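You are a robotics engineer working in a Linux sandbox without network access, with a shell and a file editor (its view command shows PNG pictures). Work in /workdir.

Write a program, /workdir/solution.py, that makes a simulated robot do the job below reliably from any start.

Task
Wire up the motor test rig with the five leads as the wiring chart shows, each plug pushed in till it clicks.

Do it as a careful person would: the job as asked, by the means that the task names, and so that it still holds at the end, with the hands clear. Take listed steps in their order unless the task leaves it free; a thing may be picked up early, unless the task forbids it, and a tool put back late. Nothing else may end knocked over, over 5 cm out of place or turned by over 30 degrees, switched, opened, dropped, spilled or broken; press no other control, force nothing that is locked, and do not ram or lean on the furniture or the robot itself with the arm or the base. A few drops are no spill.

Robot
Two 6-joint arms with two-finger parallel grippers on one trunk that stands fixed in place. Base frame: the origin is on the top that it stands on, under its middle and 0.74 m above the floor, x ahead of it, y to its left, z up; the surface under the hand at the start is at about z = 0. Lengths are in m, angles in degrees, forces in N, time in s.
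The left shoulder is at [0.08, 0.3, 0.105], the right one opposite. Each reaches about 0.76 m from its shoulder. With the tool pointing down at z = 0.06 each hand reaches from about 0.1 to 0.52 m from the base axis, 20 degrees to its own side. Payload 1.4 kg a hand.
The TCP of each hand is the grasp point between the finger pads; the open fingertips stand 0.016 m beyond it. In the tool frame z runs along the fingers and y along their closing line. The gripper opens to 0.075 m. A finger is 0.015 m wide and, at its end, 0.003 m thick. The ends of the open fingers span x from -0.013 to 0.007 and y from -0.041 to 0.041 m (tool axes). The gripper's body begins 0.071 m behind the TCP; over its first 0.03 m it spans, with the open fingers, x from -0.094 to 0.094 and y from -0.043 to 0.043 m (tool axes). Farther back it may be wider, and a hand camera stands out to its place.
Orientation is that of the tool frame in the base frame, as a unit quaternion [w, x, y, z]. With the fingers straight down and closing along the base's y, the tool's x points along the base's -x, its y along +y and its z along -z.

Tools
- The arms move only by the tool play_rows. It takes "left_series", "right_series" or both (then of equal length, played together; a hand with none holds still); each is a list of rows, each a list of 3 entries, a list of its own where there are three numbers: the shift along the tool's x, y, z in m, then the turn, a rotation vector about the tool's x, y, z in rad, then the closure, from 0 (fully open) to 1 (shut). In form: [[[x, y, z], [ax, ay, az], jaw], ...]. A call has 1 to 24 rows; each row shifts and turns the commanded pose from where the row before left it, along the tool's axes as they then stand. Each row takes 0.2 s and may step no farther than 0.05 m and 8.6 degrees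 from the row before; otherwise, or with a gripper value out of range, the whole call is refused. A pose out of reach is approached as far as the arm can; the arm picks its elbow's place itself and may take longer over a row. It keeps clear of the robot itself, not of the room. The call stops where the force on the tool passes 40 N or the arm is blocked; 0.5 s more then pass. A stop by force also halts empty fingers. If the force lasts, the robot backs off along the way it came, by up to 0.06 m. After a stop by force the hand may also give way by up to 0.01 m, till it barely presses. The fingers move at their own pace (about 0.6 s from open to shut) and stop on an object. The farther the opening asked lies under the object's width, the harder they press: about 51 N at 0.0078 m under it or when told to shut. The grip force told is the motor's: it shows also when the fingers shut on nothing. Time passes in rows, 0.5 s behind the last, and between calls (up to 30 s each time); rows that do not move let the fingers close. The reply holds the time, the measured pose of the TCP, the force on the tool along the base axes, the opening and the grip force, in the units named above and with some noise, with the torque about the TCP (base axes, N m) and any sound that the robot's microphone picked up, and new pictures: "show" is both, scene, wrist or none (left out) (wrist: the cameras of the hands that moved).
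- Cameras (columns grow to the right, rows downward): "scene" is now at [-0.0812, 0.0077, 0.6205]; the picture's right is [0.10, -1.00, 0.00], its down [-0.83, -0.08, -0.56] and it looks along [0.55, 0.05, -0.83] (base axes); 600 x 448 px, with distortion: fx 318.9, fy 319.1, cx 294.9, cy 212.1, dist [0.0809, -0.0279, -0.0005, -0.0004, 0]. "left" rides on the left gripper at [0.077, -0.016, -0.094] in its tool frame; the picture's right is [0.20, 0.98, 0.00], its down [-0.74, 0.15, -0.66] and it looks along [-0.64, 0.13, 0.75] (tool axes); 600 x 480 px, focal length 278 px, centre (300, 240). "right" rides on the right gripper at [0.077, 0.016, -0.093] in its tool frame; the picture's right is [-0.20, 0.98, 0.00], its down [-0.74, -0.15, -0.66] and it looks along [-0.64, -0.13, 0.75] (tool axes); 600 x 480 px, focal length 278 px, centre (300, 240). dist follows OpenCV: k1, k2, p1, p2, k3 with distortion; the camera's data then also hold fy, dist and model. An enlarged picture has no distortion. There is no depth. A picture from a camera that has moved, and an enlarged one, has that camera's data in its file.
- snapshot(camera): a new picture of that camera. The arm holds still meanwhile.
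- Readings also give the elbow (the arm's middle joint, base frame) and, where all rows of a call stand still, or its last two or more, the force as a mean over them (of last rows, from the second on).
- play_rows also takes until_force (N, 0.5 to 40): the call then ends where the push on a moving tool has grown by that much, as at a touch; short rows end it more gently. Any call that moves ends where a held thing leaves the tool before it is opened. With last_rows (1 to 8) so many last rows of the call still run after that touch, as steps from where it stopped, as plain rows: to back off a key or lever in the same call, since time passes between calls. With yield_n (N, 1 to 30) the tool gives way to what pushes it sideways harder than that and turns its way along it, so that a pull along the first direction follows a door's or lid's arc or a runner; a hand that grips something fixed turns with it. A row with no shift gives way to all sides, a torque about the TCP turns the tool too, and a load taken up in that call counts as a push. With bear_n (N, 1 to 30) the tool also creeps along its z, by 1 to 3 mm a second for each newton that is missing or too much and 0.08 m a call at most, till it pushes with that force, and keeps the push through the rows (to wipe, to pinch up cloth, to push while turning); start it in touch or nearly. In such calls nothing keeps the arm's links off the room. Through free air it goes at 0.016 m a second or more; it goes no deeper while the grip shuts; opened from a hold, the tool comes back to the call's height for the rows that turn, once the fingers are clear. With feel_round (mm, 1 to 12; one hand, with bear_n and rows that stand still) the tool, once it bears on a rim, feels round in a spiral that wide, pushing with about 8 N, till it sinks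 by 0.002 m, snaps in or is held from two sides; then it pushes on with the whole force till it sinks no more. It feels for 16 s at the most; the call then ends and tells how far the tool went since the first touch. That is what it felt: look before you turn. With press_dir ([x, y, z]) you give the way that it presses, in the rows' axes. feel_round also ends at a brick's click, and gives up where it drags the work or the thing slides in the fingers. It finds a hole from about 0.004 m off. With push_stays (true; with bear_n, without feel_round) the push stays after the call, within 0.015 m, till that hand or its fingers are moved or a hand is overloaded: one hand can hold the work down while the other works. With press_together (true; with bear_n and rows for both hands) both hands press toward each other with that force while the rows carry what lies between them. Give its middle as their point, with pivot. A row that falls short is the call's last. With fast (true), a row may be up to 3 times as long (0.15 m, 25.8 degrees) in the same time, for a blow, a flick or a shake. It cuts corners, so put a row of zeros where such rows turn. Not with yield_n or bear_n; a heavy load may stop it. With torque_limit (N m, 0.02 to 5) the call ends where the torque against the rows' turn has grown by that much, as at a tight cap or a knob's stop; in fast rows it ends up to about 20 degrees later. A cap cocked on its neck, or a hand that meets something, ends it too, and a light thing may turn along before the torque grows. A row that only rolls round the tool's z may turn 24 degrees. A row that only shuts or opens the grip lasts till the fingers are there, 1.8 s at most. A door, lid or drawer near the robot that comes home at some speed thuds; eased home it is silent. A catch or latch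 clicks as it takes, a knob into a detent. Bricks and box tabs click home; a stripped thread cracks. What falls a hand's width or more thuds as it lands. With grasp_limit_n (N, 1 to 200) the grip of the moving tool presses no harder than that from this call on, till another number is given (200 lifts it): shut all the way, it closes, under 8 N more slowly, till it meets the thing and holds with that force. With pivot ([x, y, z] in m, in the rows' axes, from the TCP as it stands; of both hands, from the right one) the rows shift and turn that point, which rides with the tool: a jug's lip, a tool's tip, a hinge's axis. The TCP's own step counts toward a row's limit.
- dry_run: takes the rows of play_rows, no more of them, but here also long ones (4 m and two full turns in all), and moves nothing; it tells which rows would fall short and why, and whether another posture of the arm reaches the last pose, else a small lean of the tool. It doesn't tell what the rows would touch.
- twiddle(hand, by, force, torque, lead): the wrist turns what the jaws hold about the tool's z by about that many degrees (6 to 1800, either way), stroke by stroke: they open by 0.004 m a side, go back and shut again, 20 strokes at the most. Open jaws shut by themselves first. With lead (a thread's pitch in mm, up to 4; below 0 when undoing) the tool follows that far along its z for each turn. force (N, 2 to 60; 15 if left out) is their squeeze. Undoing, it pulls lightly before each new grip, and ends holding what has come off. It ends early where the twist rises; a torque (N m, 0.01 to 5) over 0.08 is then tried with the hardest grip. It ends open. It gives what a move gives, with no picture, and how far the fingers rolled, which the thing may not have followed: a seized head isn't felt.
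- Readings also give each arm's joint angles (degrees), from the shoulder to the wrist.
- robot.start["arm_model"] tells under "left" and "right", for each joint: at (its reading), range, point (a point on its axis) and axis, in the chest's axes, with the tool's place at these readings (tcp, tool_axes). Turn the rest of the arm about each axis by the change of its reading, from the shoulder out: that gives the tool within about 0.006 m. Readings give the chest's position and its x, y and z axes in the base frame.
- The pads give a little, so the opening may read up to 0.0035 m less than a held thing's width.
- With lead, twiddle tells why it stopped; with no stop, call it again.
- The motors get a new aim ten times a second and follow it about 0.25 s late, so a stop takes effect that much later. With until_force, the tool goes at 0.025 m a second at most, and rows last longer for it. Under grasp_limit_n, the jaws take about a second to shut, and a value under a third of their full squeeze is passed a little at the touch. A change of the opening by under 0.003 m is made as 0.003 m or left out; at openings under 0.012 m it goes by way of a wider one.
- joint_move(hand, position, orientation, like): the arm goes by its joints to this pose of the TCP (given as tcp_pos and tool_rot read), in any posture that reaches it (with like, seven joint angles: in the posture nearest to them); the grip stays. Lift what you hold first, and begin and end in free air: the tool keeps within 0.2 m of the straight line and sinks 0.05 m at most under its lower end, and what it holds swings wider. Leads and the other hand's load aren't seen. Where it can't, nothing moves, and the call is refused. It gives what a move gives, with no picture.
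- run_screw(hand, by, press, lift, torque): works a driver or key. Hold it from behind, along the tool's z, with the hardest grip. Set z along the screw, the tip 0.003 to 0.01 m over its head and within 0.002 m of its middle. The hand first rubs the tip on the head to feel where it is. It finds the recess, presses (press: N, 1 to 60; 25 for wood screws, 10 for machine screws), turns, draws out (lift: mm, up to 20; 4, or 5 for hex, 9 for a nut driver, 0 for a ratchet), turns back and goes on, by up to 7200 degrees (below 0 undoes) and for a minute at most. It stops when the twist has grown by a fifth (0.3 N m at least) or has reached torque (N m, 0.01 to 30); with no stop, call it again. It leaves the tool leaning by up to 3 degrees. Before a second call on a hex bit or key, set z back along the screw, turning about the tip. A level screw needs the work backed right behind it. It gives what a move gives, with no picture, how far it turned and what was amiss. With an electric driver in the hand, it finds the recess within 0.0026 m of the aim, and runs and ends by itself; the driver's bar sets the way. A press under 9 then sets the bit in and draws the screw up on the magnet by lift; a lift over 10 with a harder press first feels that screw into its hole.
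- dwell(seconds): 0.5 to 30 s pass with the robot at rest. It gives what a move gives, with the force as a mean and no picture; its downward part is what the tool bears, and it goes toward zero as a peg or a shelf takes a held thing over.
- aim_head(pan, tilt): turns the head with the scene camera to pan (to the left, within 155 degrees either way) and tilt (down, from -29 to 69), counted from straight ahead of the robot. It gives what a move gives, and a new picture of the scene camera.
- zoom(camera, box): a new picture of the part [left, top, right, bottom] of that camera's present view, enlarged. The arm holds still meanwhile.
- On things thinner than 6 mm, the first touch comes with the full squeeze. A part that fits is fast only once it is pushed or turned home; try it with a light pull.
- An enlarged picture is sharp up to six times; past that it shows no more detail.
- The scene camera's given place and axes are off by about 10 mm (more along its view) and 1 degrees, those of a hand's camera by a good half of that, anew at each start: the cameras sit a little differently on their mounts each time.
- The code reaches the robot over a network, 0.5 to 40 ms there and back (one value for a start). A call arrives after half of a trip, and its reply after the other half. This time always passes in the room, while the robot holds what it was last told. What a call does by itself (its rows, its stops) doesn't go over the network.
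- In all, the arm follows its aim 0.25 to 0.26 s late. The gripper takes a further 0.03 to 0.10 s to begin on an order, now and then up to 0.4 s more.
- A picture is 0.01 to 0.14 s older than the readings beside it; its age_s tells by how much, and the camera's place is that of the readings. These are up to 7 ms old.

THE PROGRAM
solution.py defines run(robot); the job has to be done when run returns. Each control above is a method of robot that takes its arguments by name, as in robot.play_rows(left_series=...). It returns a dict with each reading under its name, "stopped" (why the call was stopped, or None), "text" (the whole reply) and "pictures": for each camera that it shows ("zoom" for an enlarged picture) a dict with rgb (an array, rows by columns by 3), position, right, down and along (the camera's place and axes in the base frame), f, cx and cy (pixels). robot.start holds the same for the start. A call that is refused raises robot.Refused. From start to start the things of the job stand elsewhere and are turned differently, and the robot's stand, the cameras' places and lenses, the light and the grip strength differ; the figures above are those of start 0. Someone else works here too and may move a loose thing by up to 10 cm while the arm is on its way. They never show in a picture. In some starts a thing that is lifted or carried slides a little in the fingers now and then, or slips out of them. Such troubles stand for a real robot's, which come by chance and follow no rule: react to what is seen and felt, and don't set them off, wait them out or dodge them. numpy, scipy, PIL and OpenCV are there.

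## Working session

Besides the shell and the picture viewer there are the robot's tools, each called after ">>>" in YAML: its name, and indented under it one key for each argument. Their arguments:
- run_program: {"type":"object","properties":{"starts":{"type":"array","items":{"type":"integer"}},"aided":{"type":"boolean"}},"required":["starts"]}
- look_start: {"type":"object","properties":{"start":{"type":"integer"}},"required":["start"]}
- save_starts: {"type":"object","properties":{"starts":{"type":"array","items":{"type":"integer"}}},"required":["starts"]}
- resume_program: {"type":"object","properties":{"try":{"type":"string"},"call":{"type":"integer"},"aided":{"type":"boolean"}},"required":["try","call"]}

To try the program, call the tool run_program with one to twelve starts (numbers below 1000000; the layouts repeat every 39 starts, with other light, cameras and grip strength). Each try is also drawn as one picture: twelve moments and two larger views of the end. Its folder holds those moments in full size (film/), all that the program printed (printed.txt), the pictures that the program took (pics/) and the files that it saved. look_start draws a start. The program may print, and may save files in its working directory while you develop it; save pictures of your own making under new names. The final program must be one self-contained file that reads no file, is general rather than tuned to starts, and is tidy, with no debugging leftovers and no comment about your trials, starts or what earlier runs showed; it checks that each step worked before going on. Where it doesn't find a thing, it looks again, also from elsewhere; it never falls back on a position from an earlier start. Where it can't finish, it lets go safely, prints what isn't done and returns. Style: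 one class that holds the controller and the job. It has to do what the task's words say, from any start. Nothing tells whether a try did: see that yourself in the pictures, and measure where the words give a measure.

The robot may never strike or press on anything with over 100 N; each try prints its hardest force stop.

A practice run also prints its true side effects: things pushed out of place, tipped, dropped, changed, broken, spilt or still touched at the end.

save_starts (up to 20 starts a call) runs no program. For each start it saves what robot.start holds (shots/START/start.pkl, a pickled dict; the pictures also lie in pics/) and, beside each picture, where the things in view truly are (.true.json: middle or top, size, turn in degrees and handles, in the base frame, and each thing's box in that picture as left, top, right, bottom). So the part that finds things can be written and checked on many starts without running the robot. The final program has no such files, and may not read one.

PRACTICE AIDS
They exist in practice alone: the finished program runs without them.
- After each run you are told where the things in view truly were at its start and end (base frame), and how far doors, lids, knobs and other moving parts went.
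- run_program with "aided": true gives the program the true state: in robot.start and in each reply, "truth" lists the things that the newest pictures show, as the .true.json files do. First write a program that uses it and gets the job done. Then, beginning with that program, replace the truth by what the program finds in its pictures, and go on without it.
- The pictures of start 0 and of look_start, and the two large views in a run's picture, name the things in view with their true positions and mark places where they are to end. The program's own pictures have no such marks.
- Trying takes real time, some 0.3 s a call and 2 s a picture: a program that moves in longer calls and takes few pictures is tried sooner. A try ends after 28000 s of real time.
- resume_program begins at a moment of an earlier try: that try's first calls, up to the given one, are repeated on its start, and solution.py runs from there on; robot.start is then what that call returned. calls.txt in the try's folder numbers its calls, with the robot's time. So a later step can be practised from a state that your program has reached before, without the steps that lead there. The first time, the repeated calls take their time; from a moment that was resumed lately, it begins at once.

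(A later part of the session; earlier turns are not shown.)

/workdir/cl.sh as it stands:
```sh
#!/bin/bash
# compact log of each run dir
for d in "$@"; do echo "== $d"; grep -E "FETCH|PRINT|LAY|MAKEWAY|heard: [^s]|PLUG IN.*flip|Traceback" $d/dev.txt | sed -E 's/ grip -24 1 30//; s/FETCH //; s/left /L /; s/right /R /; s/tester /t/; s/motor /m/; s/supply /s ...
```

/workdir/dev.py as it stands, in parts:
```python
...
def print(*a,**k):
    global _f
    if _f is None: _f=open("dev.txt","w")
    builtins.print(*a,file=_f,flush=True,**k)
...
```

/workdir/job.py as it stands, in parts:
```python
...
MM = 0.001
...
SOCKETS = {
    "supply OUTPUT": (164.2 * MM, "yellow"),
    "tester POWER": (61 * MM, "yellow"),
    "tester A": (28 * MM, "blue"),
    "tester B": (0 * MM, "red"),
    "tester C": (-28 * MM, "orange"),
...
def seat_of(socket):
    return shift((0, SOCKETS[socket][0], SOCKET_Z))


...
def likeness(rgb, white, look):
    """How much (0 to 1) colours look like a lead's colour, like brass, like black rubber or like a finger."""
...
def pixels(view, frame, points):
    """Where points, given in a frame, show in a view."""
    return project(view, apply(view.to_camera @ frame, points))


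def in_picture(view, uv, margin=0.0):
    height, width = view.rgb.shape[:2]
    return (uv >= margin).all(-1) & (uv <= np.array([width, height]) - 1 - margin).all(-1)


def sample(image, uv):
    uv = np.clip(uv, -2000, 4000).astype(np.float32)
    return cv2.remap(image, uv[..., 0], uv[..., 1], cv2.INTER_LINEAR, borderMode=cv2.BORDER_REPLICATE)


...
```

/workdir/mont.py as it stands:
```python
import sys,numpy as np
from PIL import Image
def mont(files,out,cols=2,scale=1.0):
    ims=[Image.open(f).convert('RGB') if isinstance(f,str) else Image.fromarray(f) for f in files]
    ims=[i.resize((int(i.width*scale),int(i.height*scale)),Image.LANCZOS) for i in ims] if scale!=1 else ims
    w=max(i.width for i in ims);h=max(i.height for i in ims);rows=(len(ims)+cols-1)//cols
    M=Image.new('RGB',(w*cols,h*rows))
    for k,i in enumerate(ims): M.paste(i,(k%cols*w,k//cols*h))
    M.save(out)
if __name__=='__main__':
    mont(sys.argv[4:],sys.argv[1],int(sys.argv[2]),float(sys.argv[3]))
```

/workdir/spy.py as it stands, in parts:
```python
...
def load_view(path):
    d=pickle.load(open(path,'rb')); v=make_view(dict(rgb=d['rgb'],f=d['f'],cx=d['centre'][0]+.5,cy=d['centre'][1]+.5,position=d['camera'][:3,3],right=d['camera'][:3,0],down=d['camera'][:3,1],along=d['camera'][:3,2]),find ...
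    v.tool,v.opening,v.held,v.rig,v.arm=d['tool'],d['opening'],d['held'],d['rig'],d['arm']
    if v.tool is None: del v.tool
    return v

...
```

View /workdir/m.png

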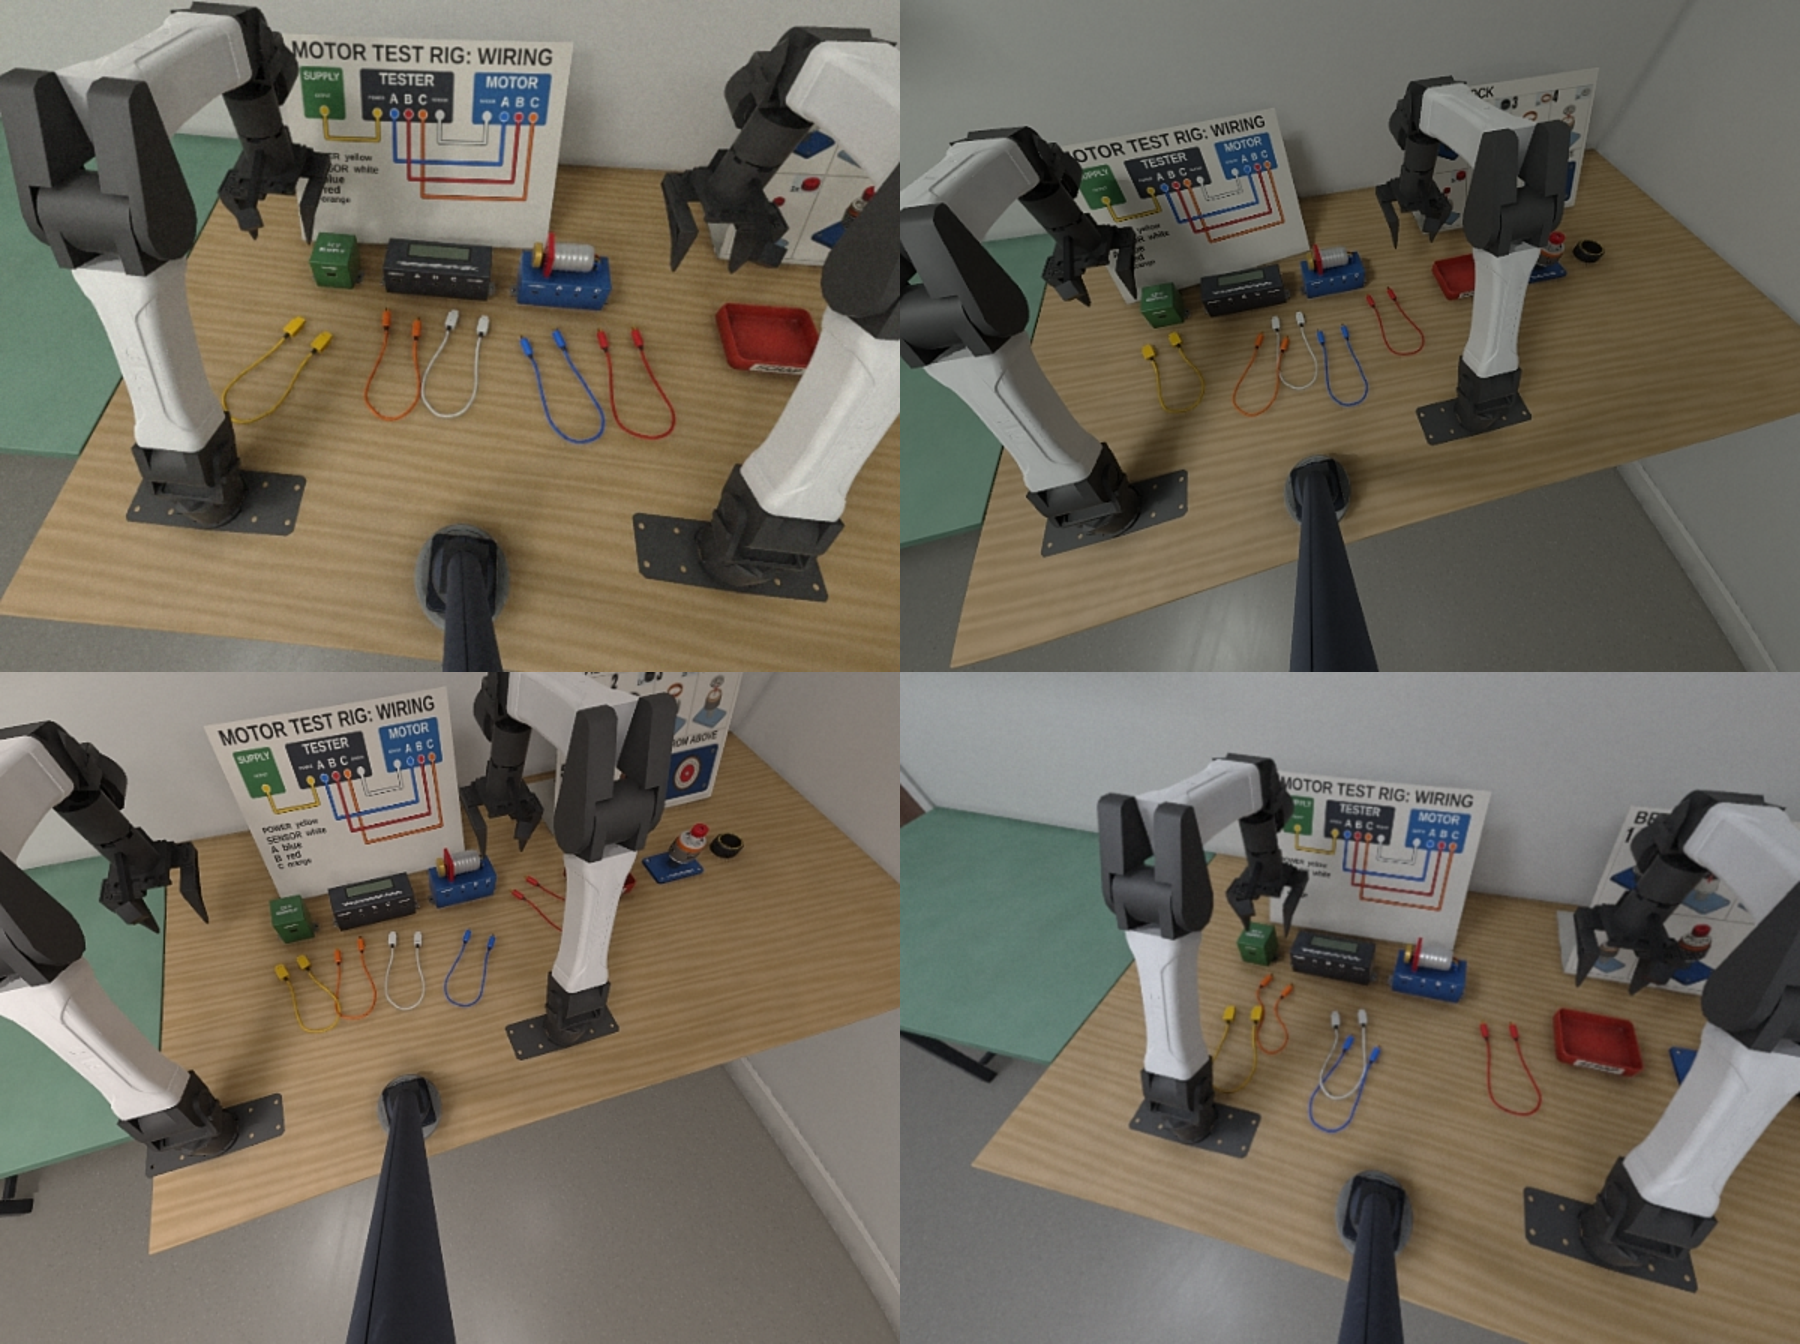

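>>> run_program:
  starts: [80,81,82,83,84,85,86,87,88,91,92,93]
  aided: true

```text
start 80: the program ran to its end; ended at 618 s after 598 calls; force stops 0; side effects: none; picture: runs/051_start80/film.png
truly, at the start (base frame, m): yellow lead middle [0.209, 0.3, 0.003]; yellow plug middle [0.306, 0.277, 0.006], turned -118.0 degrees; yellow plug middle [0.282, 0.231, 0.006], turned -118.0 degrees; orange lead middle [0.252, 0.192, 0.003]; orange plug middle [0.348, 0.167, 0.006], turned -119.0 degrees; orange plug middle [0.322, 0.122, 0.006], turned -119.0 degrees; white lead middle [0.193, 0.05, 0.003]; white plug middle [0.293, 0.055, 0.005], turned -102.0 degrees; white plug middle [0.282, 0.005, 0.005], turned -102.0 degrees; blue lead middle [0.254, -0.034, 0.003]; blue plug middle [0.353, -0.056, 0.006], turned -119.0 degrees; blue plug middle [0.328, -0.101, 0.006], turned -119.0 degrees; red lead middle [0.386, -0.227, 0.003]; red plug middle [0.49, -0.241, 0.006], turned -123.0 degrees; red plug middle [0.461, -0.284, 0.006], turned -123.0 degrees; scrap tray middle [0.357, -0.42, 0.015], turned -90.0 degrees
truly, at the end (base frame, m): yellow lead middle [0.29, 0.184, 0.019]; yellow plug middle [0.384, 0.235, 0.036], turned -90.0 degrees; yellow plug middle [0.384, 0.132, 0.036], turned -90.0 degrees; orange lead middle [0.313, -0.065, 0.027]; orange plug middle [0.384, -0.172, 0.036], turned -90.0 degrees; orange plug middle [0.384, 0.043, 0.036], turned -90.0 degrees; white lead middle [0.289, -0.036, 0.018]; white plug middle [0.384, 0.01, 0.036], turned -90.0 degrees; white plug middle [0.384, -0.082, 0.036], turned -90.0 degrees; blue lead middle [0.355, -0.029, 0.041]; blue plug middle [0.383, 0.099, 0.035], turned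 -90.0 degrees; blue plug middle [0.384, -0.116, 0.036], turned -90.0 degrees; red lead middle [0.329, -0.038, 0.038]; red plug middle [0.384, 0.071, 0.036], turned -90.0 degrees; red plug middle [0.384, -0.144, 0.036], turned -92.0 degrees; wheel nut middle [0.347, -0.6, 0.094], turned -90.0 degrees
seated 10 calls 598 setbacks 1

start 81: the program ran to its end; ended at 440 s after 423 calls; force stops 0; side effects: none; picture: runs/051_start81/film.png
truly, at the start (base frame, m): yellow lead middle [0.227, 0.17, 0.003]; yellow plug middle [0.326, 0.187, 0.006], turned -95.0 degrees; yellow plug middle [0.321, 0.135, 0.006], turned -95.0 degrees; orange lead middle [0.23, 0.07, 0.003]; orange plug middle [0.326, 0.045, 0.006], turned -120.0 degrees; orange plug middle [0.301, 0.0, 0.006], turned -120.0 degrees; white lead middle [0.239, -0.086, 0.003]; white plug middle [0.331, -0.048, 0.005], turned -83.0 degrees; white plug middle [0.338, -0.099, 0.005], turned -83.0 degrees; blue lead middle [0.175, -0.186, 0.003]; blue plug middle [0.275, -0.182, 0.006], turned -103.0 degrees; blue plug middle [0.264, -0.232, 0.006], turned -103.0 degrees; red lead middle [0.271, -0.387, 0.003]; red plug middle [0.354, -0.332, 0.006], turned -72.0 degrees; red plug middle [0.37, -0.382, 0.006], turned -72.0 degrees; scrap tray middle [0.357, -0.52, 0.015], turned -90.0 degrees
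truly, at the end (base frame, m): yellow lead middle [0.29, 0.084, 0.019]; yellow plug middle [0.384, 0.135, 0.036], turned -90.0 degrees; yellow plug middle [0.384, 0.032, 0.036], turned -90.0 degrees; orange lead middle [0.316, -0.164, 0.03]; orange plug middle [0.384, -0.272, 0.036], turned -90.0 degrees; orange plug middle [0.384, -0.057, 0.036], turned -90.0 degrees; white lead middle [0.29, -0.135, 0.017]; white plug middle [0.384, -0.09, 0.036], turned -90.0 degrees; white plug middle [0.384, -0.182, 0.036], turned -90.0 degrees; blue lead middle [0.304, -0.109, 0.02]; blue plug middle [0.384, -0.001, 0.036], turned -90.0 degrees; blue plug middle [0.384, -0.216, 0.036], turned -91.0 degrees; red lead middle [0.309, -0.14, 0.033]; red plug middle [0.384, -0.244, 0.036], turned -90.0 degrees; red plug middle [0.384, -0.029, 0.036], turned -89.0 degrees; scrap tray middle [0.357, -0.52, 0.015], turned -90.0 degrees
seated 10 calls 423 setbacks 0

start 82: the program ran to its end; ended at 492 s after 483 calls; force stops 0; side effects: none; picture: runs/051_start82/film.png
truly, at the start (base frame, m): yellow lead middle [0.207, 0.261, 0.003]; yellow plug middle [0.285, 0.323, 0.006], turned -67.0 degrees; yellow plug middle [0.306, 0.275, 0.006], turned -67.0 degrees; orange lead middle [0.229, 0.156, 0.003]; orange plug middle [0.328, 0.164, 0.006], turned -100.0 degrees; orange plug middle [0.319, 0.113, 0.006], turned -100.0 degrees; white lead middle [0.261, 0.009, 0.004]; white plug middle [0.336, 0.066, 0.005], turned -72.0 degrees; white plug middle [0.367, 0.016, 0.005], turned -77.0 degrees; blue lead middle [0.266, -0.024, 0.004]; blue plug middle [0.369, -0.055, 0.006], turned -115.0 degrees; blue plug middle [0.331, -0.084, 0.006], turned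 -113.0 degrees; red lead middle [0.207, -0.157, 0.003]; red plug middle [0.307, -0.158, 0.006], turned -106.0 degrees; red plug middle [0.293, -0.208, 0.006], turned -106.0 degrees; scrap tray middle [0.357, -0.37, 0.015], turned -90.0 degrees
truly, at the end (base frame, m): yellow lead middle [0.29, 0.234, 0.019]; yellow plug middle [0.384, 0.285, 0.036], turned -90.0 degrees; yellow plug middle [0.384, 0.182, 0.036], turned -90.0 degrees; orange lead middle [0.315, -0.013, 0.031]; orange plug middle [0.384, -0.122, 0.036], turned -91.0 degrees; orange plug middle [0.384, 0.093, 0.036], turned -89.0 degrees; white lead middle [0.29, 0.021, 0.017]; white plug middle [0.384, 0.06, 0.036], turned -90.0 degrees; white plug middle [0.384, -0.032, 0.036], turned -90.0 degrees; blue lead middle [0.326, 0.035, 0.027]; blue plug middle [0.383, 0.148, 0.036], turned -86.0 degrees; blue plug middle [0.384, -0.066, 0.036], turned -90.0 degrees; red lead middle [0.31, 0.01, 0.035]; red plug middle [0.384, -0.094, 0.036], turned -90.0 degrees; red plug middle [0.384, 0.121, 0.036], turned -90.0 degrees; wheel nut middle [0.347, -0.55, 0.094], turned -90.0 degrees
seated 10 calls 483 setbacks 0

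start 83: the program ran to its end; ended at 505 s after 490 calls; force stops 0; side effects: none; picture: runs/051_start83/film.png
truly, at the start (base frame, m): yellow lead middle [0.196, 0.198, 0.003]; yellow plug middle [0.265, 0.27, 0.006], turned -59.0 degrees; yellow plug middle [0.292, 0.226, 0.006], turned -59.0 degrees; orange lead middle [0.162, 0.103, 0.003]; orange plug middle [0.251, 0.146, 0.006], turned -79.0 degrees; orange plug middle [0.261, 0.095, 0.006], turned -79.0 degrees; white lead middle [0.17, 0.01, 0.003]; white plug middle [0.269, 0.023, 0.005], turned -98.0 degrees; white plug middle [0.262, -0.028, 0.005], turned -98.0 degrees; blue lead middle [0.146, -0.143, 0.004]; blue plug middle [0.243, -0.098, 0.006], turned -74.0 degrees; blue plug middle [0.241, -0.156, 0.006], turned -83.0 degrees; red lead middle [0.191, -0.198, 0.003]; red plug middle [0.29, -0.196, 0.006], turned -104.0 degrees; red plug middle [0.277, -0.247, 0.006], turned -104.0 degrees; scrap tray middle [0.307, -0.42, 0.015], turned -90.0 degrees
truly, at the end (base frame, m): yellow lead middle [0.24, 0.183, 0.018]; yellow plug middle [0.334, 0.235, 0.036], turned -90.0 degrees; yellow plug middle [0.334, 0.132, 0.036], turned -90.0 degrees; orange lead middle [0.26, -0.061, 0.033]; orange plug middle [0.334, -0.172, 0.036], turned -91.0 degrees; orange plug middle [0.334, 0.043, 0.036], turned -90.0 degrees; white lead middle [0.241, -0.026, 0.019]; white plug middle [0.334, 0.01, 0.036], turned -92.0 degrees; white plug middle [0.334, -0.082, 0.036], turned -90.0 degrees; blue lead middle [0.264, -0.011, 0.023]; blue plug middle [0.334, -0.116, 0.036], turned -91.0 degrees; blue plug middle [0.334, 0.099, 0.036], turned -89.0 degrees; red lead middle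 [0.264, -0.038, 0.033]; red plug middle [0.334, -0.144, 0.036], turned -90.0 degrees; red plug middle [0.334, 0.071, 0.036], turned -90.0 degrees; wheel nut middle [0.297, -0.6, 0.094], turned -90.0 degrees
seated 10 calls 490 setbacks 1

start 84: the program ran to its end; ended at 449 s after 430 calls; force stops 0; side effects: none; picture: runs/051_start84/film.png
truly, at the start (base frame, m): yellow lead middle [0.255, 0.225, 0.003]; yellow plug middle [0.348, 0.188, 0.006], turned -126.0 degrees; yellow plug middle [0.317, 0.146, 0.006], turned -126.0 degrees; orange lead middle [0.251, 0.081, 0.003]; orange plug middle [0.35, 0.094, 0.006], turned -98.0 degrees; orange plug middle [0.343, 0.043, 0.006], turned -98.0 degrees; white lead middle [0.246, -0.036, 0.003]; white plug middle [0.344, -0.015, 0.005], turned -93.0 degrees; white plug middle [0.341, -0.067, 0.005], turned -93.0 degrees; blue lead middle [0.218, -0.153, 0.003]; blue plug middle [0.318, -0.138, 0.006], turned -97.0 degrees; blue plug middle [0.311, -0.19, 0.006], turned -97.0 degrees; red lead middle [0.284, -0.277, 0.003]; red plug middle [0.382, -0.296, 0.006], turned -116.0 degrees; red plug middle [0.36, -0.342, 0.006], turned -116.0 degrees; scrap tray middle [0.357, -0.47, 0.015], turned -90.0 degrees
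truly, at the end (base frame, m): yellow lead middle [0.29, 0.134, 0.019]; yellow plug middle [0.384, 0.185, 0.036], turned -90.0 degrees; yellow plug middle [0.384, 0.082, 0.036], turned -90.0 degrees; orange lead middle [0.314, -0.114, 0.027]; orange plug middle [0.383, -0.222, 0.036], turned -90.0 degrees; orange plug middle [0.384, -0.007, 0.036], turned -88.0 degrees; white lead middle [0.29, -0.084, 0.017]; white plug middle [0.384, -0.04, 0.036], turned -90.0 degrees; white plug middle [0.384, -0.132, 0.036], turned -90.0 degrees; blue lead middle [0.332, -0.055, 0.035]; blue plug middle [0.384, 0.049, 0.036], turned -92.0 degrees; blue plug middle [0.384, -0.166, 0.036], turned -91.0 degrees; red lead middle [0.309, -0.091, 0.033]; red plug middle [0.384, -0.194, 0.036], turned -89.0 degrees; red plug middle [0.384, 0.021, 0.036], turned -90.0 degrees; wheel nut middle [0.347, -0.65, 0.094], turned -90.0 degrees
seated 10 calls 430 setbacks 0

start 85: the program ran to its end; ended at 443 s after 426 calls; force stops 0; side effects: none; picture: runs/051_start85/film.png
truly, at the start (base frame, m): yellow lead middle [0.243, 0.266, 0.003]; yellow plug middle [0.343, 0.271, 0.006], turned -102.0 degrees; yellow plug middle [0.332, 0.22, 0.006], turned -102.0 degrees; orange lead middle [0.256, 0.134, 0.003]; orange plug middle [0.349, 0.169, 0.006], turned -84.0 degrees; orange plug middle [0.354, 0.117, 0.006], turned -84.0 degrees; white lead middle [0.229, 0.01, 0.003]; white plug middle [0.329, 0.019, 0.005], turned -100.0 degrees; white plug middle [0.32, -0.033, 0.005], turned -100.0 degrees; blue lead middle [0.205, -0.09, 0.003]; blue plug middle [0.304, -0.076, 0.006], turned -97.0 degrees; blue plug middle [0.298, -0.128, 0.006], turned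 -97.0 degrees; red lead middle [0.195, -0.235, 0.003]; red plug middle [0.294, -0.219, 0.006], turned -96.0 degrees; red plug middle [0.289, -0.27, 0.006], turned -96.0 degrees; scrap tray middle [0.357, -0.42, 0.015], turned -90.0 degrees
truly, at the end (base frame, m): yellow lead middle [0.29, 0.183, 0.018]; yellow plug middle [0.384, 0.235, 0.036], turned -90.0 degrees; yellow plug middle [0.384, 0.132, 0.036], turned -90.0 degrees; orange lead middle [0.315, -0.063, 0.031]; orange plug middle [0.384, -0.172, 0.036], turned -90.0 degrees; orange plug middle [0.384, 0.043, 0.036], turned -90.0 degrees; white lead middle [0.29, -0.033, 0.017]; white plug middle [0.384, 0.01, 0.036], turned -90.0 degrees; white plug middle [0.384, -0.082, 0.036], turned -90.0 degrees; blue lead middle [0.303, -0.009, 0.024]; blue plug middle [0.384, 0.099, 0.036], turned -90.0 degrees; blue plug middle [0.384, -0.116, 0.036], turned -91.0 degrees; red lead middle [0.309, -0.04, 0.034]; red plug middle [0.384, -0.144, 0.036], turned -90.0 degrees; red plug middle [0.384, 0.071, 0.036], turned -90.0 degrees; wheel nut middle [0.347, -0.6, 0.094], turned -90.0 degrees
seated 10 calls 426 setbacks 0

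start 86: the program ran to its end; ended at 564 s after 544 calls; force stops 0; side effects: none; picture: runs/051_start86/film.png
truly, at the start (base frame, m): yellow lead middle [0.225, 0.226, 0.003]; yellow plug middle [0.325, 0.232, 0.006], turned -102.0 degrees; yellow plug middle [0.314, 0.181, 0.006], turned -102.0 degrees; orange lead middle [0.231, 0.109, 0.004]; orange plug middle [0.333, 0.133, 0.006], turned -89.0 degrees; orange plug middle [0.321, 0.08, 0.006], turned -90.0 degrees; white lead middle [0.201, 0.04, 0.004]; white plug middle [0.29, 0.015, 0.005], turned -124.0 degrees; white plug middle [0.28, -0.03, 0.005], turned -119.0 degrees; blue lead middle [0.203, -0.082, 0.003]; blue plug middle [0.301, -0.102, 0.006], turned -117.0 degrees; blue plug middle [0.278, -0.148, 0.006], turned -117.0 degrees; red lead middle [0.206, -0.287, 0.003]; red plug middle [0.28, -0.22, 0.006], turned -63.0 degrees; red plug middle [0.304, -0.266, 0.006], turned -63.0 degrees; scrap tray middle [0.357, -0.42, 0.015], turned -90.0 degrees
truly, at the end (base frame, m): yellow lead middle [0.29, 0.184, 0.018]; yellow plug middle [0.384, 0.235, 0.036], turned -90.0 degrees; yellow plug middle [0.384, 0.132, 0.036], turned -90.0 degrees; orange lead middle [0.316, -0.064, 0.025]; orange plug middle [0.383, -0.172, 0.036], turned -90.0 degrees; orange plug middle [0.384, 0.043, 0.036], turned -90.0 degrees; white lead middle [0.29, -0.032, 0.019]; white plug middle [0.384, 0.01, 0.036], turned -90.0 degrees; white plug middle [0.384, -0.082, 0.036], turned -90.0 degrees; blue lead middle [0.305, -0.01, 0.017]; blue plug middle [0.384, 0.099, 0.036], turned -90.0 degrees; blue plug middle [0.384, -0.116, 0.036], turned -91.0 degrees; red lead middle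 [0.309, -0.04, 0.034]; red plug middle [0.384, -0.144, 0.036], turned -91.0 degrees; red plug middle [0.384, 0.071, 0.036], turned -89.0 degrees; wheel nut middle [0.347, -0.6, 0.094], turned -90.0 degrees
seated 10 calls 544 setbacks 1

start 87: the program ran to its end; ended at 398 s after 388 calls; force stops 0; side effects: none; picture: runs/051_start87/film.png
truly, at the start (base frame, m): yellow lead middle [0.229, 0.202, 0.003]; yellow plug middle [0.313, 0.255, 0.006], turned -73.0 degrees; yellow plug middle [0.329, 0.205, 0.006], turned -73.0 degrees; orange lead middle [0.2, 0.118, 0.003]; orange plug middle [0.298, 0.136, 0.006], turned -95.0 degrees; orange plug middle [0.294, 0.084, 0.006], turned -95.0 degrees; white lead middle [0.258, -0.019, 0.003]; white plug middle [0.349, 0.024, 0.005], turned -80.0 degrees; white plug middle [0.358, -0.027, 0.005], turned -80.0 degrees; blue lead middle [0.194, -0.12, 0.003]; blue plug middle [0.273, -0.059, 0.006], turned -67.0 degrees; blue plug middle [0.293, -0.107, 0.006], turned -67.0 degrees; red lead middle [0.235, -0.213, 0.003]; red plug middle [0.335, -0.2, 0.006], turned -98.0 degrees; red plug middle [0.327, -0.252, 0.006], turned -98.0 degrees; scrap tray middle [0.357, -0.42, 0.015], turned -90.0 degrees
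truly, at the end (base frame, m): yellow lead middle [0.29, 0.184, 0.019]; yellow plug middle [0.384, 0.235, 0.036], turned -90.0 degrees; yellow plug middle [0.384, 0.132, 0.036], turned -90.0 degrees; orange lead middle [0.313, -0.063, 0.029]; orange plug middle [0.383, -0.172, 0.036], turned -90.0 degrees; orange plug middle [0.384, 0.043, 0.036], turned -89.0 degrees; white lead middle [0.29, -0.034, 0.018]; white plug middle [0.384, 0.01, 0.036], turned -90.0 degrees; white plug middle [0.384, -0.082, 0.036], turned -90.0 degrees; blue lead middle [0.304, -0.008, 0.022]; blue plug middle [0.384, 0.099, 0.036], turned -90.0 degrees; blue plug middle [0.384, -0.116, 0.036], turned -90.0 degrees; red lead middle [0.309, -0.041, 0.035]; red plug middle [0.384, -0.144, 0.036], turned -90.0 degrees; red plug middle [0.384, 0.071, 0.036], turned -90.0 degrees; wheel nut middle [0.347, -0.6, 0.094], turned -90.0 degrees
seated 10 calls 388 setbacks 0

start 88: the program ran to its end; ended at 484 s after 470 calls; force stops 0; side effects: none; picture: runs/051_start88/film.png
truly, at the start (base frame, m): yellow lead middle [0.2, 0.254, 0.003]; yellow plug middle [0.296, 0.284, 0.006], turned -88.0 degrees; yellow plug middle [0.298, 0.232, 0.006], turned -88.0 degrees; orange lead middle [0.207, 0.168, 0.003]; orange plug middle [0.305, 0.188, 0.006], turned -93.0 degrees; orange plug middle [0.302, 0.136, 0.006], turned -93.0 degrees; white lead middle [0.24, 0.031, 0.003]; white plug middle [0.32, 0.092, 0.005], turned -69.0 degrees; white plug middle [0.339, 0.043, 0.005], turned -68.0 degrees; blue lead middle [0.215, -0.047, 0.004]; blue plug middle [0.308, -0.014, 0.006], turned -84.0 degrees; blue plug middle [0.315, -0.064, 0.006], turned -87.0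 degrees; red lead middle [0.247, -0.178, 0.003]; red plug middle [0.347, -0.183, 0.006], turned -108.0 degrees; red plug middle [0.331, -0.232, 0.006], turned -108.0 degrees; scrap tray middle [0.357, -0.37, 0.015], turned -90.0 degrees
truly, at the end (base frame, m): yellow lead middle [0.29, 0.233, 0.018]; yellow plug middle [0.384, 0.285, 0.036], turned -90.0 degrees; yellow plug middle [0.384, 0.182, 0.036], turned -90.0 degrees; orange lead middle [0.316, -0.015, 0.032]; orange plug middle [0.384, -0.122, 0.036], turned -90.0 degrees; orange plug middle [0.384, 0.093, 0.036], turned -90.0 degrees; white lead middle [0.29, 0.013, 0.017]; white plug middle [0.384, 0.06, 0.036], turned -90.0 degrees; white plug middle [0.384, -0.032, 0.036], turned -90.0 degrees; blue lead middle [0.304, 0.041, 0.021]; blue plug middle [0.384, 0.149, 0.036], turned -90.0 degrees; blue plug middle [0.384, -0.066, 0.036], turned -91.0 degrees; red lead middle [0.31, 0.012, 0.034]; red plug middle [0.384, -0.094, 0.036], turned -91.0 degrees; red plug middle [0.384, 0.121, 0.036], turned -90.0 degrees; wheel nut middle [0.347, -0.55, 0.094], turned -90.0 degrees
seated 10 calls 470 setbacks 0

start 91: the program ran to its end; ended at 488 s after 440 calls; force stops 0; side effects: none; picture: runs/051_start91/film.png
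truly, at the start (base frame, m): yellow lead middle [0.237, 0.295, 0.003]; yellow plug middle [0.336, 0.285, 0.006], turned -111.0 degrees; yellow plug middle [0.318, 0.236, 0.006], turned -111.0 degrees; orange lead middle [0.228, 0.136, 0.003]; orange plug middle [0.309, 0.184, 0.006], turned -78.0 degrees; orange plug middle [0.333, 0.135, 0.006], turned -76.0 degrees; white lead middle [0.201, 0.104, 0.004]; white plug middle [0.302, 0.092, 0.005], turned -110.0 degrees; white plug middle [0.281, 0.045, 0.005], turned -114.0 degrees; blue lead middle [0.166, -0.019, 0.003]; blue plug middle [0.264, 0.001, 0.006], turned -93.0 degrees; blue plug middle [0.261, -0.05, 0.006], turned -93.0 degrees; red lead middle [0.175, -0.163, 0.003]; red plug middle [0.269, -0.129, 0.006], turned -86.0 degrees; red plug middle [0.273, -0.181, 0.006], turned -86.0 degrees; scrap tray middle [0.357, -0.37, 0.015], turned -90.0 degrees
truly, at the end (base frame, m): yellow lead middle [0.29, 0.233, 0.018]; yellow plug middle [0.384, 0.285, 0.036], turned -90.0 degrees; yellow plug middle [0.384, 0.182, 0.036], turned -90.0 degrees; orange lead middle [0.329, -0.007, 0.032]; orange plug middle [0.384, -0.122, 0.036], turned -92.0 degrees; orange plug middle [0.384, 0.093, 0.036], turned -89.0 degrees; white lead middle [0.297, 0.044, 0.017]; white plug middle [0.384, 0.06, 0.036], turned -90.0 degrees; white plug middle [0.382, -0.03, 0.036], turned -99.0 degrees; blue lead middle [0.304, 0.043, 0.024]; blue plug middle [0.384, 0.149, 0.036], turned -90.0 degrees; blue plug middle [0.384, -0.066, 0.036], turned -90.0 degrees; red lead middle [0.31, 0.013, 0.025]; red plug middle [0.384, -0.094, 0.036], turned -90.0 degrees; red plug middle [0.384, 0.121, 0.036], turned -90.0 degrees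; wheel nut middle [0.347, -0.55, 0.094], turned -90.0 degrees
seated 10 calls 440 setbacks 2

start 92: the program ran to its end; ended at 476 s after 455 calls; force stops 0; side effects: none; picture: runs/051_start92/film.png
truly, at the start (base frame, m): yellow lead middle [0.253, 0.315, 0.003]; yellow plug middle [0.35, 0.289, 0.006], turned -120.0 degrees; yellow plug middle [0.324, 0.244, 0.006], turned -119.0 degrees; orange lead middle [0.206, 0.1, 0.003]; orange plug middle [0.295, 0.142, 0.006], turned -79.0 degrees; orange plug middle [0.305, 0.091, 0.006], turned -79.0 degrees; white lead middle [0.184, 0.005, 0.003]; white plug middle [0.277, 0.044, 0.005], turned -82.0 degrees; white plug middle [0.283, -0.007, 0.005], turned -85.0 degrees; blue lead middle [0.147, -0.086, 0.003]; blue plug middle [0.238, -0.066, 0.006], turned -92.0 degrees; blue plug middle [0.248, -0.101, 0.006], turned -88.0 degrees; red lead middle [0.279, -0.282, 0.003]; red plug middle [0.353, -0.216, 0.006], turned -63.0 degrees; red plug middle [0.376, -0.262, 0.006], turned -63.0 degrees; scrap tray middle [0.357, -0.42, 0.015], turned -90.0 degrees
truly, at the end (base frame, m): yellow lead middle [0.29, 0.183, 0.018]; yellow plug middle [0.384, 0.235, 0.036], turned -90.0 degrees; yellow plug middle [0.384, 0.132, 0.036], turned -90.0 degrees; orange lead middle [0.317, -0.063, 0.026]; orange plug middle [0.384, -0.172, 0.036], turned -91.0 degrees; orange plug middle [0.384, 0.043, 0.036], turned -89.0 degrees; white lead middle [0.322, 0.043, 0.009]; white plug middle [0.384, 0.01, 0.036], turned -90.0 degrees; white plug middle [0.372, -0.041, 0.005], turned -131.0 degrees; blue lead middle [0.305, -0.009, 0.018]; blue plug middle [0.384, 0.099, 0.036], turned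 -90.0 degrees; blue plug middle [0.384, -0.116, 0.036], turned -90.0 degrees; red lead middle [0.31, -0.039, 0.027]; red plug middle [0.384, -0.144, 0.036], turned -90.0 degrees; red plug middle [0.384, 0.071, 0.036], turned -90.0 degrees; wheel nut middle [0.347, -0.6, 0.094], turned -90.0 degrees
seated 10 calls 455 setbacks 1

start 93: the program ran to its end; ended at 478 s after 449 calls; force stops 0; side effects: none; picture: runs/051_start93/film.png
truly, at the start (base frame, m): yellow lead middle [0.244, 0.207, 0.003]; yellow plug middle [0.307, 0.284, 0.006], turned -54.0 degrees; yellow plug middle [0.337, 0.242, 0.006], turned -54.0 degrees; orange lead middle [0.221, 0.112, 0.003]; orange plug middle [0.321, 0.119, 0.006], turned -100.0 degrees; orange plug middle [0.311, 0.068, 0.006], turned -100.0 degrees; white lead middle [0.236, 0.006, 0.004]; white plug middle [0.337, 0.02, 0.005], turned -114.0 degrees; white plug middle [0.315, -0.028, 0.005], turned -114.0 degrees; blue lead middle [0.148, -0.028, 0.004]; blue plug middle [0.245, -0.002, 0.006], turned -90.0 degrees; blue plug middle [0.245, -0.055, 0.006], turned -90.0 degrees; red lead middle [0.177, -0.165, 0.003]; red plug middle [0.261, -0.11, 0.006], turned -72.0 degrees; red plug middle [0.277, -0.16, 0.006], turned -72.0 degrees; scrap tray middle [0.357, -0.42, 0.015], turned -90.0 degrees
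truly, at the end (base frame, m): yellow lead middle [0.29, 0.184, 0.018]; yellow plug middle [0.384, 0.235, 0.036], turned -90.0 degrees; yellow plug middle [0.384, 0.132, 0.036], turned -90.0 degrees; orange lead middle [0.314, -0.063, 0.04]; orange plug middle [0.384, -0.172, 0.036], turned -91.0 degrees; orange plug middle [0.384, 0.043, 0.036], turned -90.0 degrees; white lead middle [0.312, 0.004, 0.031]; white plug middle [0.384, 0.01, 0.036], turned -89.0 degrees; white plug middle [0.384, -0.082, 0.036], turned -91.0 degrees; blue lead middle [0.337, -0.006, 0.031]; blue plug middle [0.383, 0.099, 0.036], turned -90.0 degrees; blue plug middle [0.383, -0.116, 0.036], turned -92.0 degrees; red lead middle [0.306, -0.039, 0.017]; red plug middle [0.384, 0.071, 0.036], turned -90.0 degrees; red plug middle [0.384, -0.144, 0.036], turned -90.0 degrees; wheel nut middle [0.347, -0.6, 0.094], turned -90.0 degrees
seated 10 calls 449 setbacks 1
```

```bash
cd /workdir; grep -E "PRINT|heard: [^s]" runs/051_*/dev.txt | cut -c10-170; H=30 ./cl.sh runs/051_start{92,91,80}; grep -E "inspect|SURVEY" runs/051_start92/dev.txt | tail -16 | cut -c1-150; python3 mont.py m.png 4 0.55 $(ls runs/051_start92/dbg/*_top.jpg)
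```

```text
start80/dev.txt: 545 PRINT the yellow plug does not go into supply OUTPUT
start83/dev.txt: 153 PRINT the fingers did not close on the white plug
start86/dev.txt:  77 PRINT the left arm was stopped: stopped in row 5 (left hand): the held thing left the tool; the commanded pose is now the measured one
start86/dev.txt: 412 PRINT the red plug is not seen between the fingers
start91/dev.txt: 210 PRINT the blue plug is not where it was
start91/dev.txt: 224 PRINT the blue plug is not where it was
start92/dev.txt: 190    # ['heard: pop']
start92/dev.txt: 395 PRINT the yellow plug is not seen between the fingers
start93/dev.txt: 254 PRINT the red plug is not seen between the fingers
== runs/051_start92
WAY| 30 R b(-145,-138,-2) tA|>(-160,-128,15)| 49 L w(-107,-26,8) tS| 82 R w(-43,-116,-14) mS|WAY| 129 L o(-78,22,11) tC|>(-104,16,-5)| 149 R b(-136,-171,13) mA| 180 R b(-163,-85,80) tA| 190 # ['heard: pop']| 211 L o(-100,18,-3) tC| 243 R o(-84,83,44) mC|flip| 274 R r(-31,-283,27) mB| 314 R r(-14,-332,-20) tB|flip| 345 L y(-61,169,-30) tP| 384 L y(-38,213,40) sO| 395 !yellow plug is not seen between the fingers|>(-48,120,19)| 407 L y(-44,120,23) sO|
== runs/051_start91
WAY| 30 R b(-118,-120,-3) tA|>(-160,-120,13)| 49 L w(-103,-79,-23) mS| 80 L w(-76,-25,42) tS| 111 L o(-50,16,14) tC| 143 L o(-71,73,37) mC|flip| 174 R b(-127,-171,10) mA| 206 R b(-152,-112,45) tA| 210 !blue plug is not where it was| 220 L b(-156,-106,78) grip -2 -1 30 tA| 224 !blue plug is not where it was| 234 R b(-156,-106,78) grip -13 1 15 tA|>(-80,8,55)| 255 L b(-78,-11,60) grip -13 1 0 tA|>(-88,32,60)| 275 R b(-90,27,70) tA| 306 R r(-113,-250,5) mB| 338 R r(-99,-321,-49) tB|flip| 369 L y(-48,162,-20) sO| 400 L y(-65,111,-14) tP|
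== runs/051_start80
WAY| 30 L w(-90,-17,-12) tS|>(-120,-16,2)|WAY| 48 R w(-101,-68,-12) mS|>(-120,-40,-10)| 67 R b(-56,-177,-29) mA| 107 L b(-28,-125,6) tA| 140 R w(-119,-40,-4) mS| 211 R w(-110,3,62) tS| 242 R r(75,-358,-33) grip -24 1 15 mB|>(-32,-360,-74)| 263 R r(-36,-359,-72) mB|flip| 295 R r(-39,-290,-75) grip -24 1 15 tB|>(-56,-256,-15)| 317 L r(-43,-279,-65) tB|flip| 356 L o(-62,47,-29) tC| 388 R o(-36,97,31) mC|flip| 422 L y(-102,157,-28) grip -24 1 15 tP|>(-80,144,-42)| 451 L y(-82,145,-29) tP| 482 L y(-72,206,48) sO| 545 !yellow plug does not go into sO|>(-48,120,19)| 558 L y(-45,126,18) sO|
 241 SURVEY seated 5 o(-84,83,44°)0.0 r(-31,-283,27°)0.0(-8,-329,27°)0.0 y(-35,215,-29°)0.0(-61,169,-29°)0.0
 273 SURVEY seated 6 r(-31,-283,27°)0.0(-8,-329,27°)0.0 y(-35,215,-29°)0.0(-61,169,-30°)0.0
 312 SURVEY seated 7 r(-14,-332,-20°)0.0 y(-35,215,-29°)0.0(-61,169,-30°)0.0
 344 SURVEY seated 8 y(-35,215,-30°)0.0(-61,169,-30°)0.0
 383 SURVEY seated 9 y(-38,213,40°)0.0
 406 SURVEY seated 9 y(-44,120,23°)0.0
 446   inspect supply OUTPUT -1.3
 447   inspect tester POWER -1.4
 448   inspect tester A 0.3
 449   inspect tester B -0.6
 450   inspect tester C -1.3
 451   inspect tester SENSOR 0.4
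 453   inspect motor A -1.1
 454   inspect motor B 0.5
 455   inspect motor C 0.4
 455 SURVEY seated 10 
```

View /workdir/m.png

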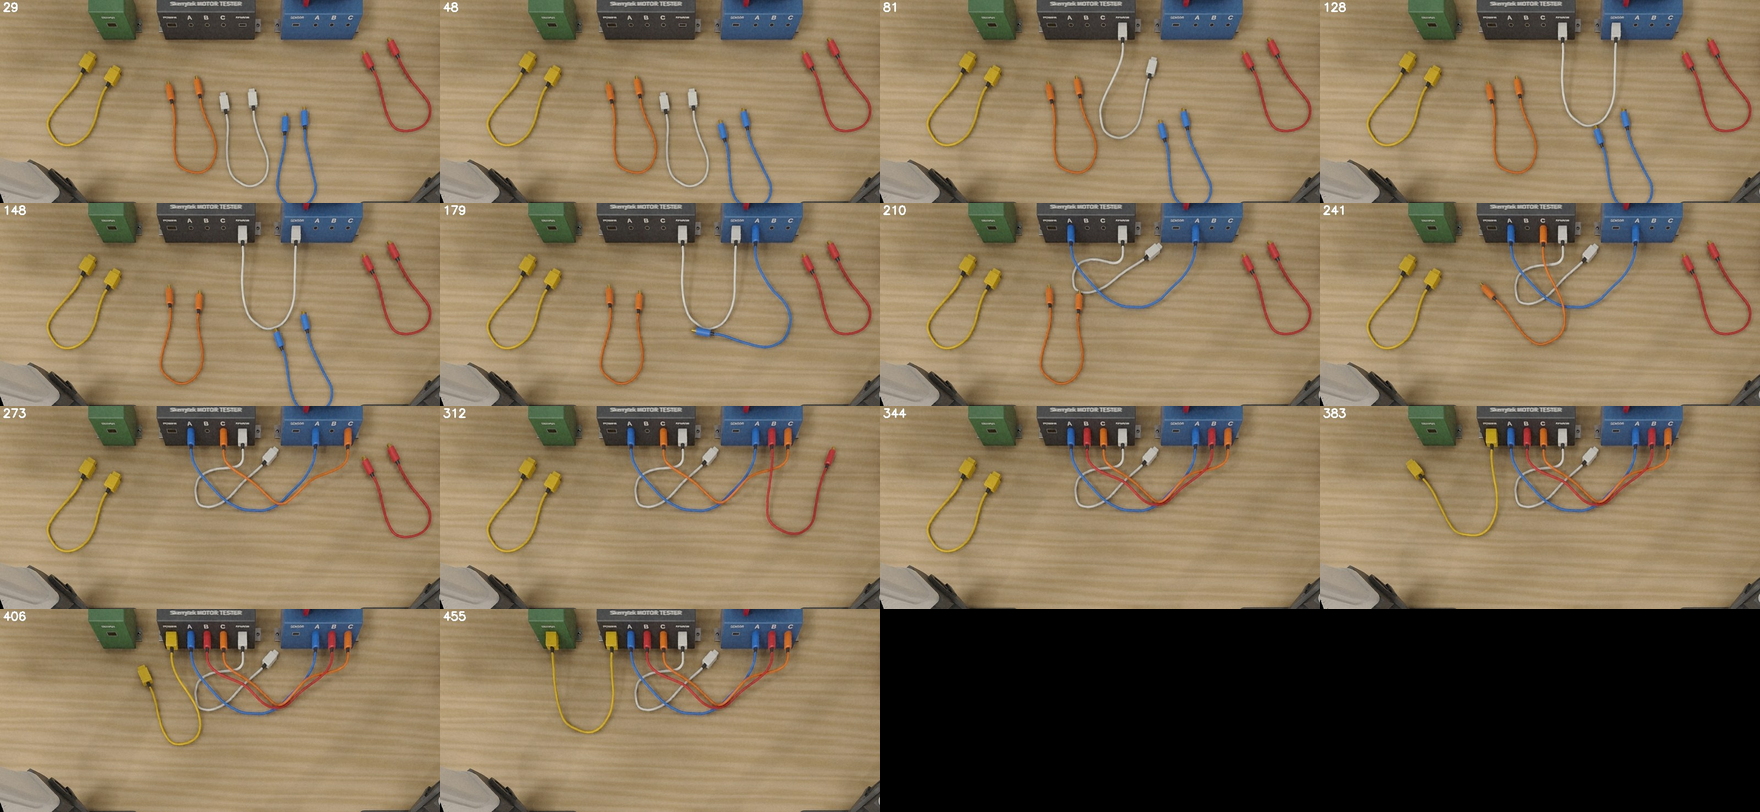

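```bash
cd /workdir && sed -n '/^ 180 FETCH/,/^ 196/p' runs/051_start92/dev.txt | cut -c1-170 | head -24; python3 mont.py m.png 4 0.7 $(ls runs/051_start92/dbg/018[0-9]_plug.jpg runs/051_start92/dbg/019[0-4]_*.jpg | head -8); cat > t27.py <<'EOF'
import sys,pickle,glob; sys.path.insert(0,'/workdir')
import os; os.chdir('/workdir/tmp')
from spy import *
d='/workdir/runs/'+sys.argv[1]
for n in sys.argv[2:]:
    v=load_view(f'{d}/views/{int(n):04d}.pkl')
    x, y = np.meshgrid(np.arange(-21, -2, 2) * MM, np.array([-4, 0, 4]) * MM)
    out=[]
    for s in SOCKETS:
        uv=pixels(v, v.rig@seat_of(s), np.stack([x, y, 0 * x], -1))
        out.append('%s %.2f%s'%(s[0]+s.split()[1][0],likeness(sample(v.soft, uv), v.white, SOCKETS[s][1]).mean(),'' if in_picture(v,uv).all() else '(out)'))
    print(n,*out)
EOF
python3 t27.py 051_start92 208 209 210
```

```text
 180 FETCH right blue (-163,-85,80°) grip -24 1 30 to tester A
 181   go right [220.4 -33.6  79.4] miss [ 2.8 -0.9  0.3 -0.3 -0.2 -1.2] F [0.1 0.3 1.4] w 23.5
 182     plug blue 0.92 [228.5  -6.4  11.2][-2.8 -1.8 81.6] in grip [  3.3   2.8 -56.9][ 0.3 -1.5  1. ]
 182    sight off [0.9 2.2 2.8 1.6 2.6 0. ]
 183   go right [224.7 -32.2  35.5] miss [ 1.7 -1.   0.9  0.1 -0.3 -0.2] F [-0.2 -0.3  0.9] w 23.5
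 184     plug blue 0.92 [228.1  -7.4  10.1][ 0.  -1.8 81.3] in grip [  0.1   2.  -15.6][ 0.4  0.1 -0.2]
 185   go right [224.1 -33.3  20.6] miss [ 0.2  0.3  1.5  0.  -0.2  0.2] F [ 0.1 -0.7  0.4] w 23.5
 186     plug blue 0.85 [225.9  -6.6   9.6][-0.  -1.7 81.4] in grip [ 0.9  1.8 -1.6][ 0.2  0.1 -0.2]
 188   go right [225.  -31.7  77. ] miss [ 2.6  0.6  1.4  0.5 -0.5 -0.1] F [ 0.6  1.1 -1.9] w 10.5
 188 PLUG IN right tester A 
 188 state  real 250
 189     plug blue 0.90 [231.   -5.4  67.2][-0.7 -3.2 81.4] in grip [ 0.4 -0.  -0.5][ 0.  -0.6 -0.1]
 190    # ['heard: pop']
 190   go right [310.4 106.3  65.9] miss [1.  0.  4.8 0.4 0.6 1.2] F [ 0.1 -0.1 -0.3] w 10.5
 191     rig [392.3  80.6   6.3][ 0.3 -2.6  1.6] rims sOtCtP labels sOtAtCtPtS
 191    tip tester A [-41.05, 1.11, 19.71] [-0.1  0.4  1.4] F [ 0.1 -0.1 -0.3]
 191    offset right [-6.7 14.1  2.9] [-0.1 -2.7  1.6]
 192   go right [336.2 106.8  52.4] miss [ 2.3  0.6  2.8  0.2  0.  -0.4] F [-1.9 -3.3  0.1] w 10.5
 193     rig [392.3  79.8   6.1][ 0.1 -2.8  1.7] rims  labels tAtCtPtS
 193    tip tester A [-14.29, 1.08, 3.55] [ 0.3  0.2 -0.5] F [-1.9 -3.3  0.1]
 194     plug blue 0.92 [364.6 108.4  44.4][ 0.3 -2.5  1.5] in grip [ 0.   0.1 -0.4][-0.  -0.5  0.1]
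 195   go right [346.3 106.3  52.3] miss [ 1.5  0.3  2.1  0.4 -0.3 -0.2] F [-1.7 -2.6 -1. ] w 10.5
 196     rig [392.   79.    6.1][-0.1 -2.5  1.7] rims tC labels tAtPtS
208 sO 0.00 tP 0.00 tA 1.00 tB 0.00 tC 0.00 tS 1.00 mS 0.53(out) mA 0.00(out) mB 0.00(out) mC 0.00(out)
209 sO 0.00 tP 0.00 tA 1.00 tB 0.00 tC 0.00 tS 1.00 mS 0.00 mA 1.00 mB 0.00 mC 0.00
210 sO 0.00(out) tP 0.00(out) tA 1.00 tB 0.00 tC 0.00 tS 1.00 mS 0.00 mA 1.00 mB 0.00 mC 0.00
```

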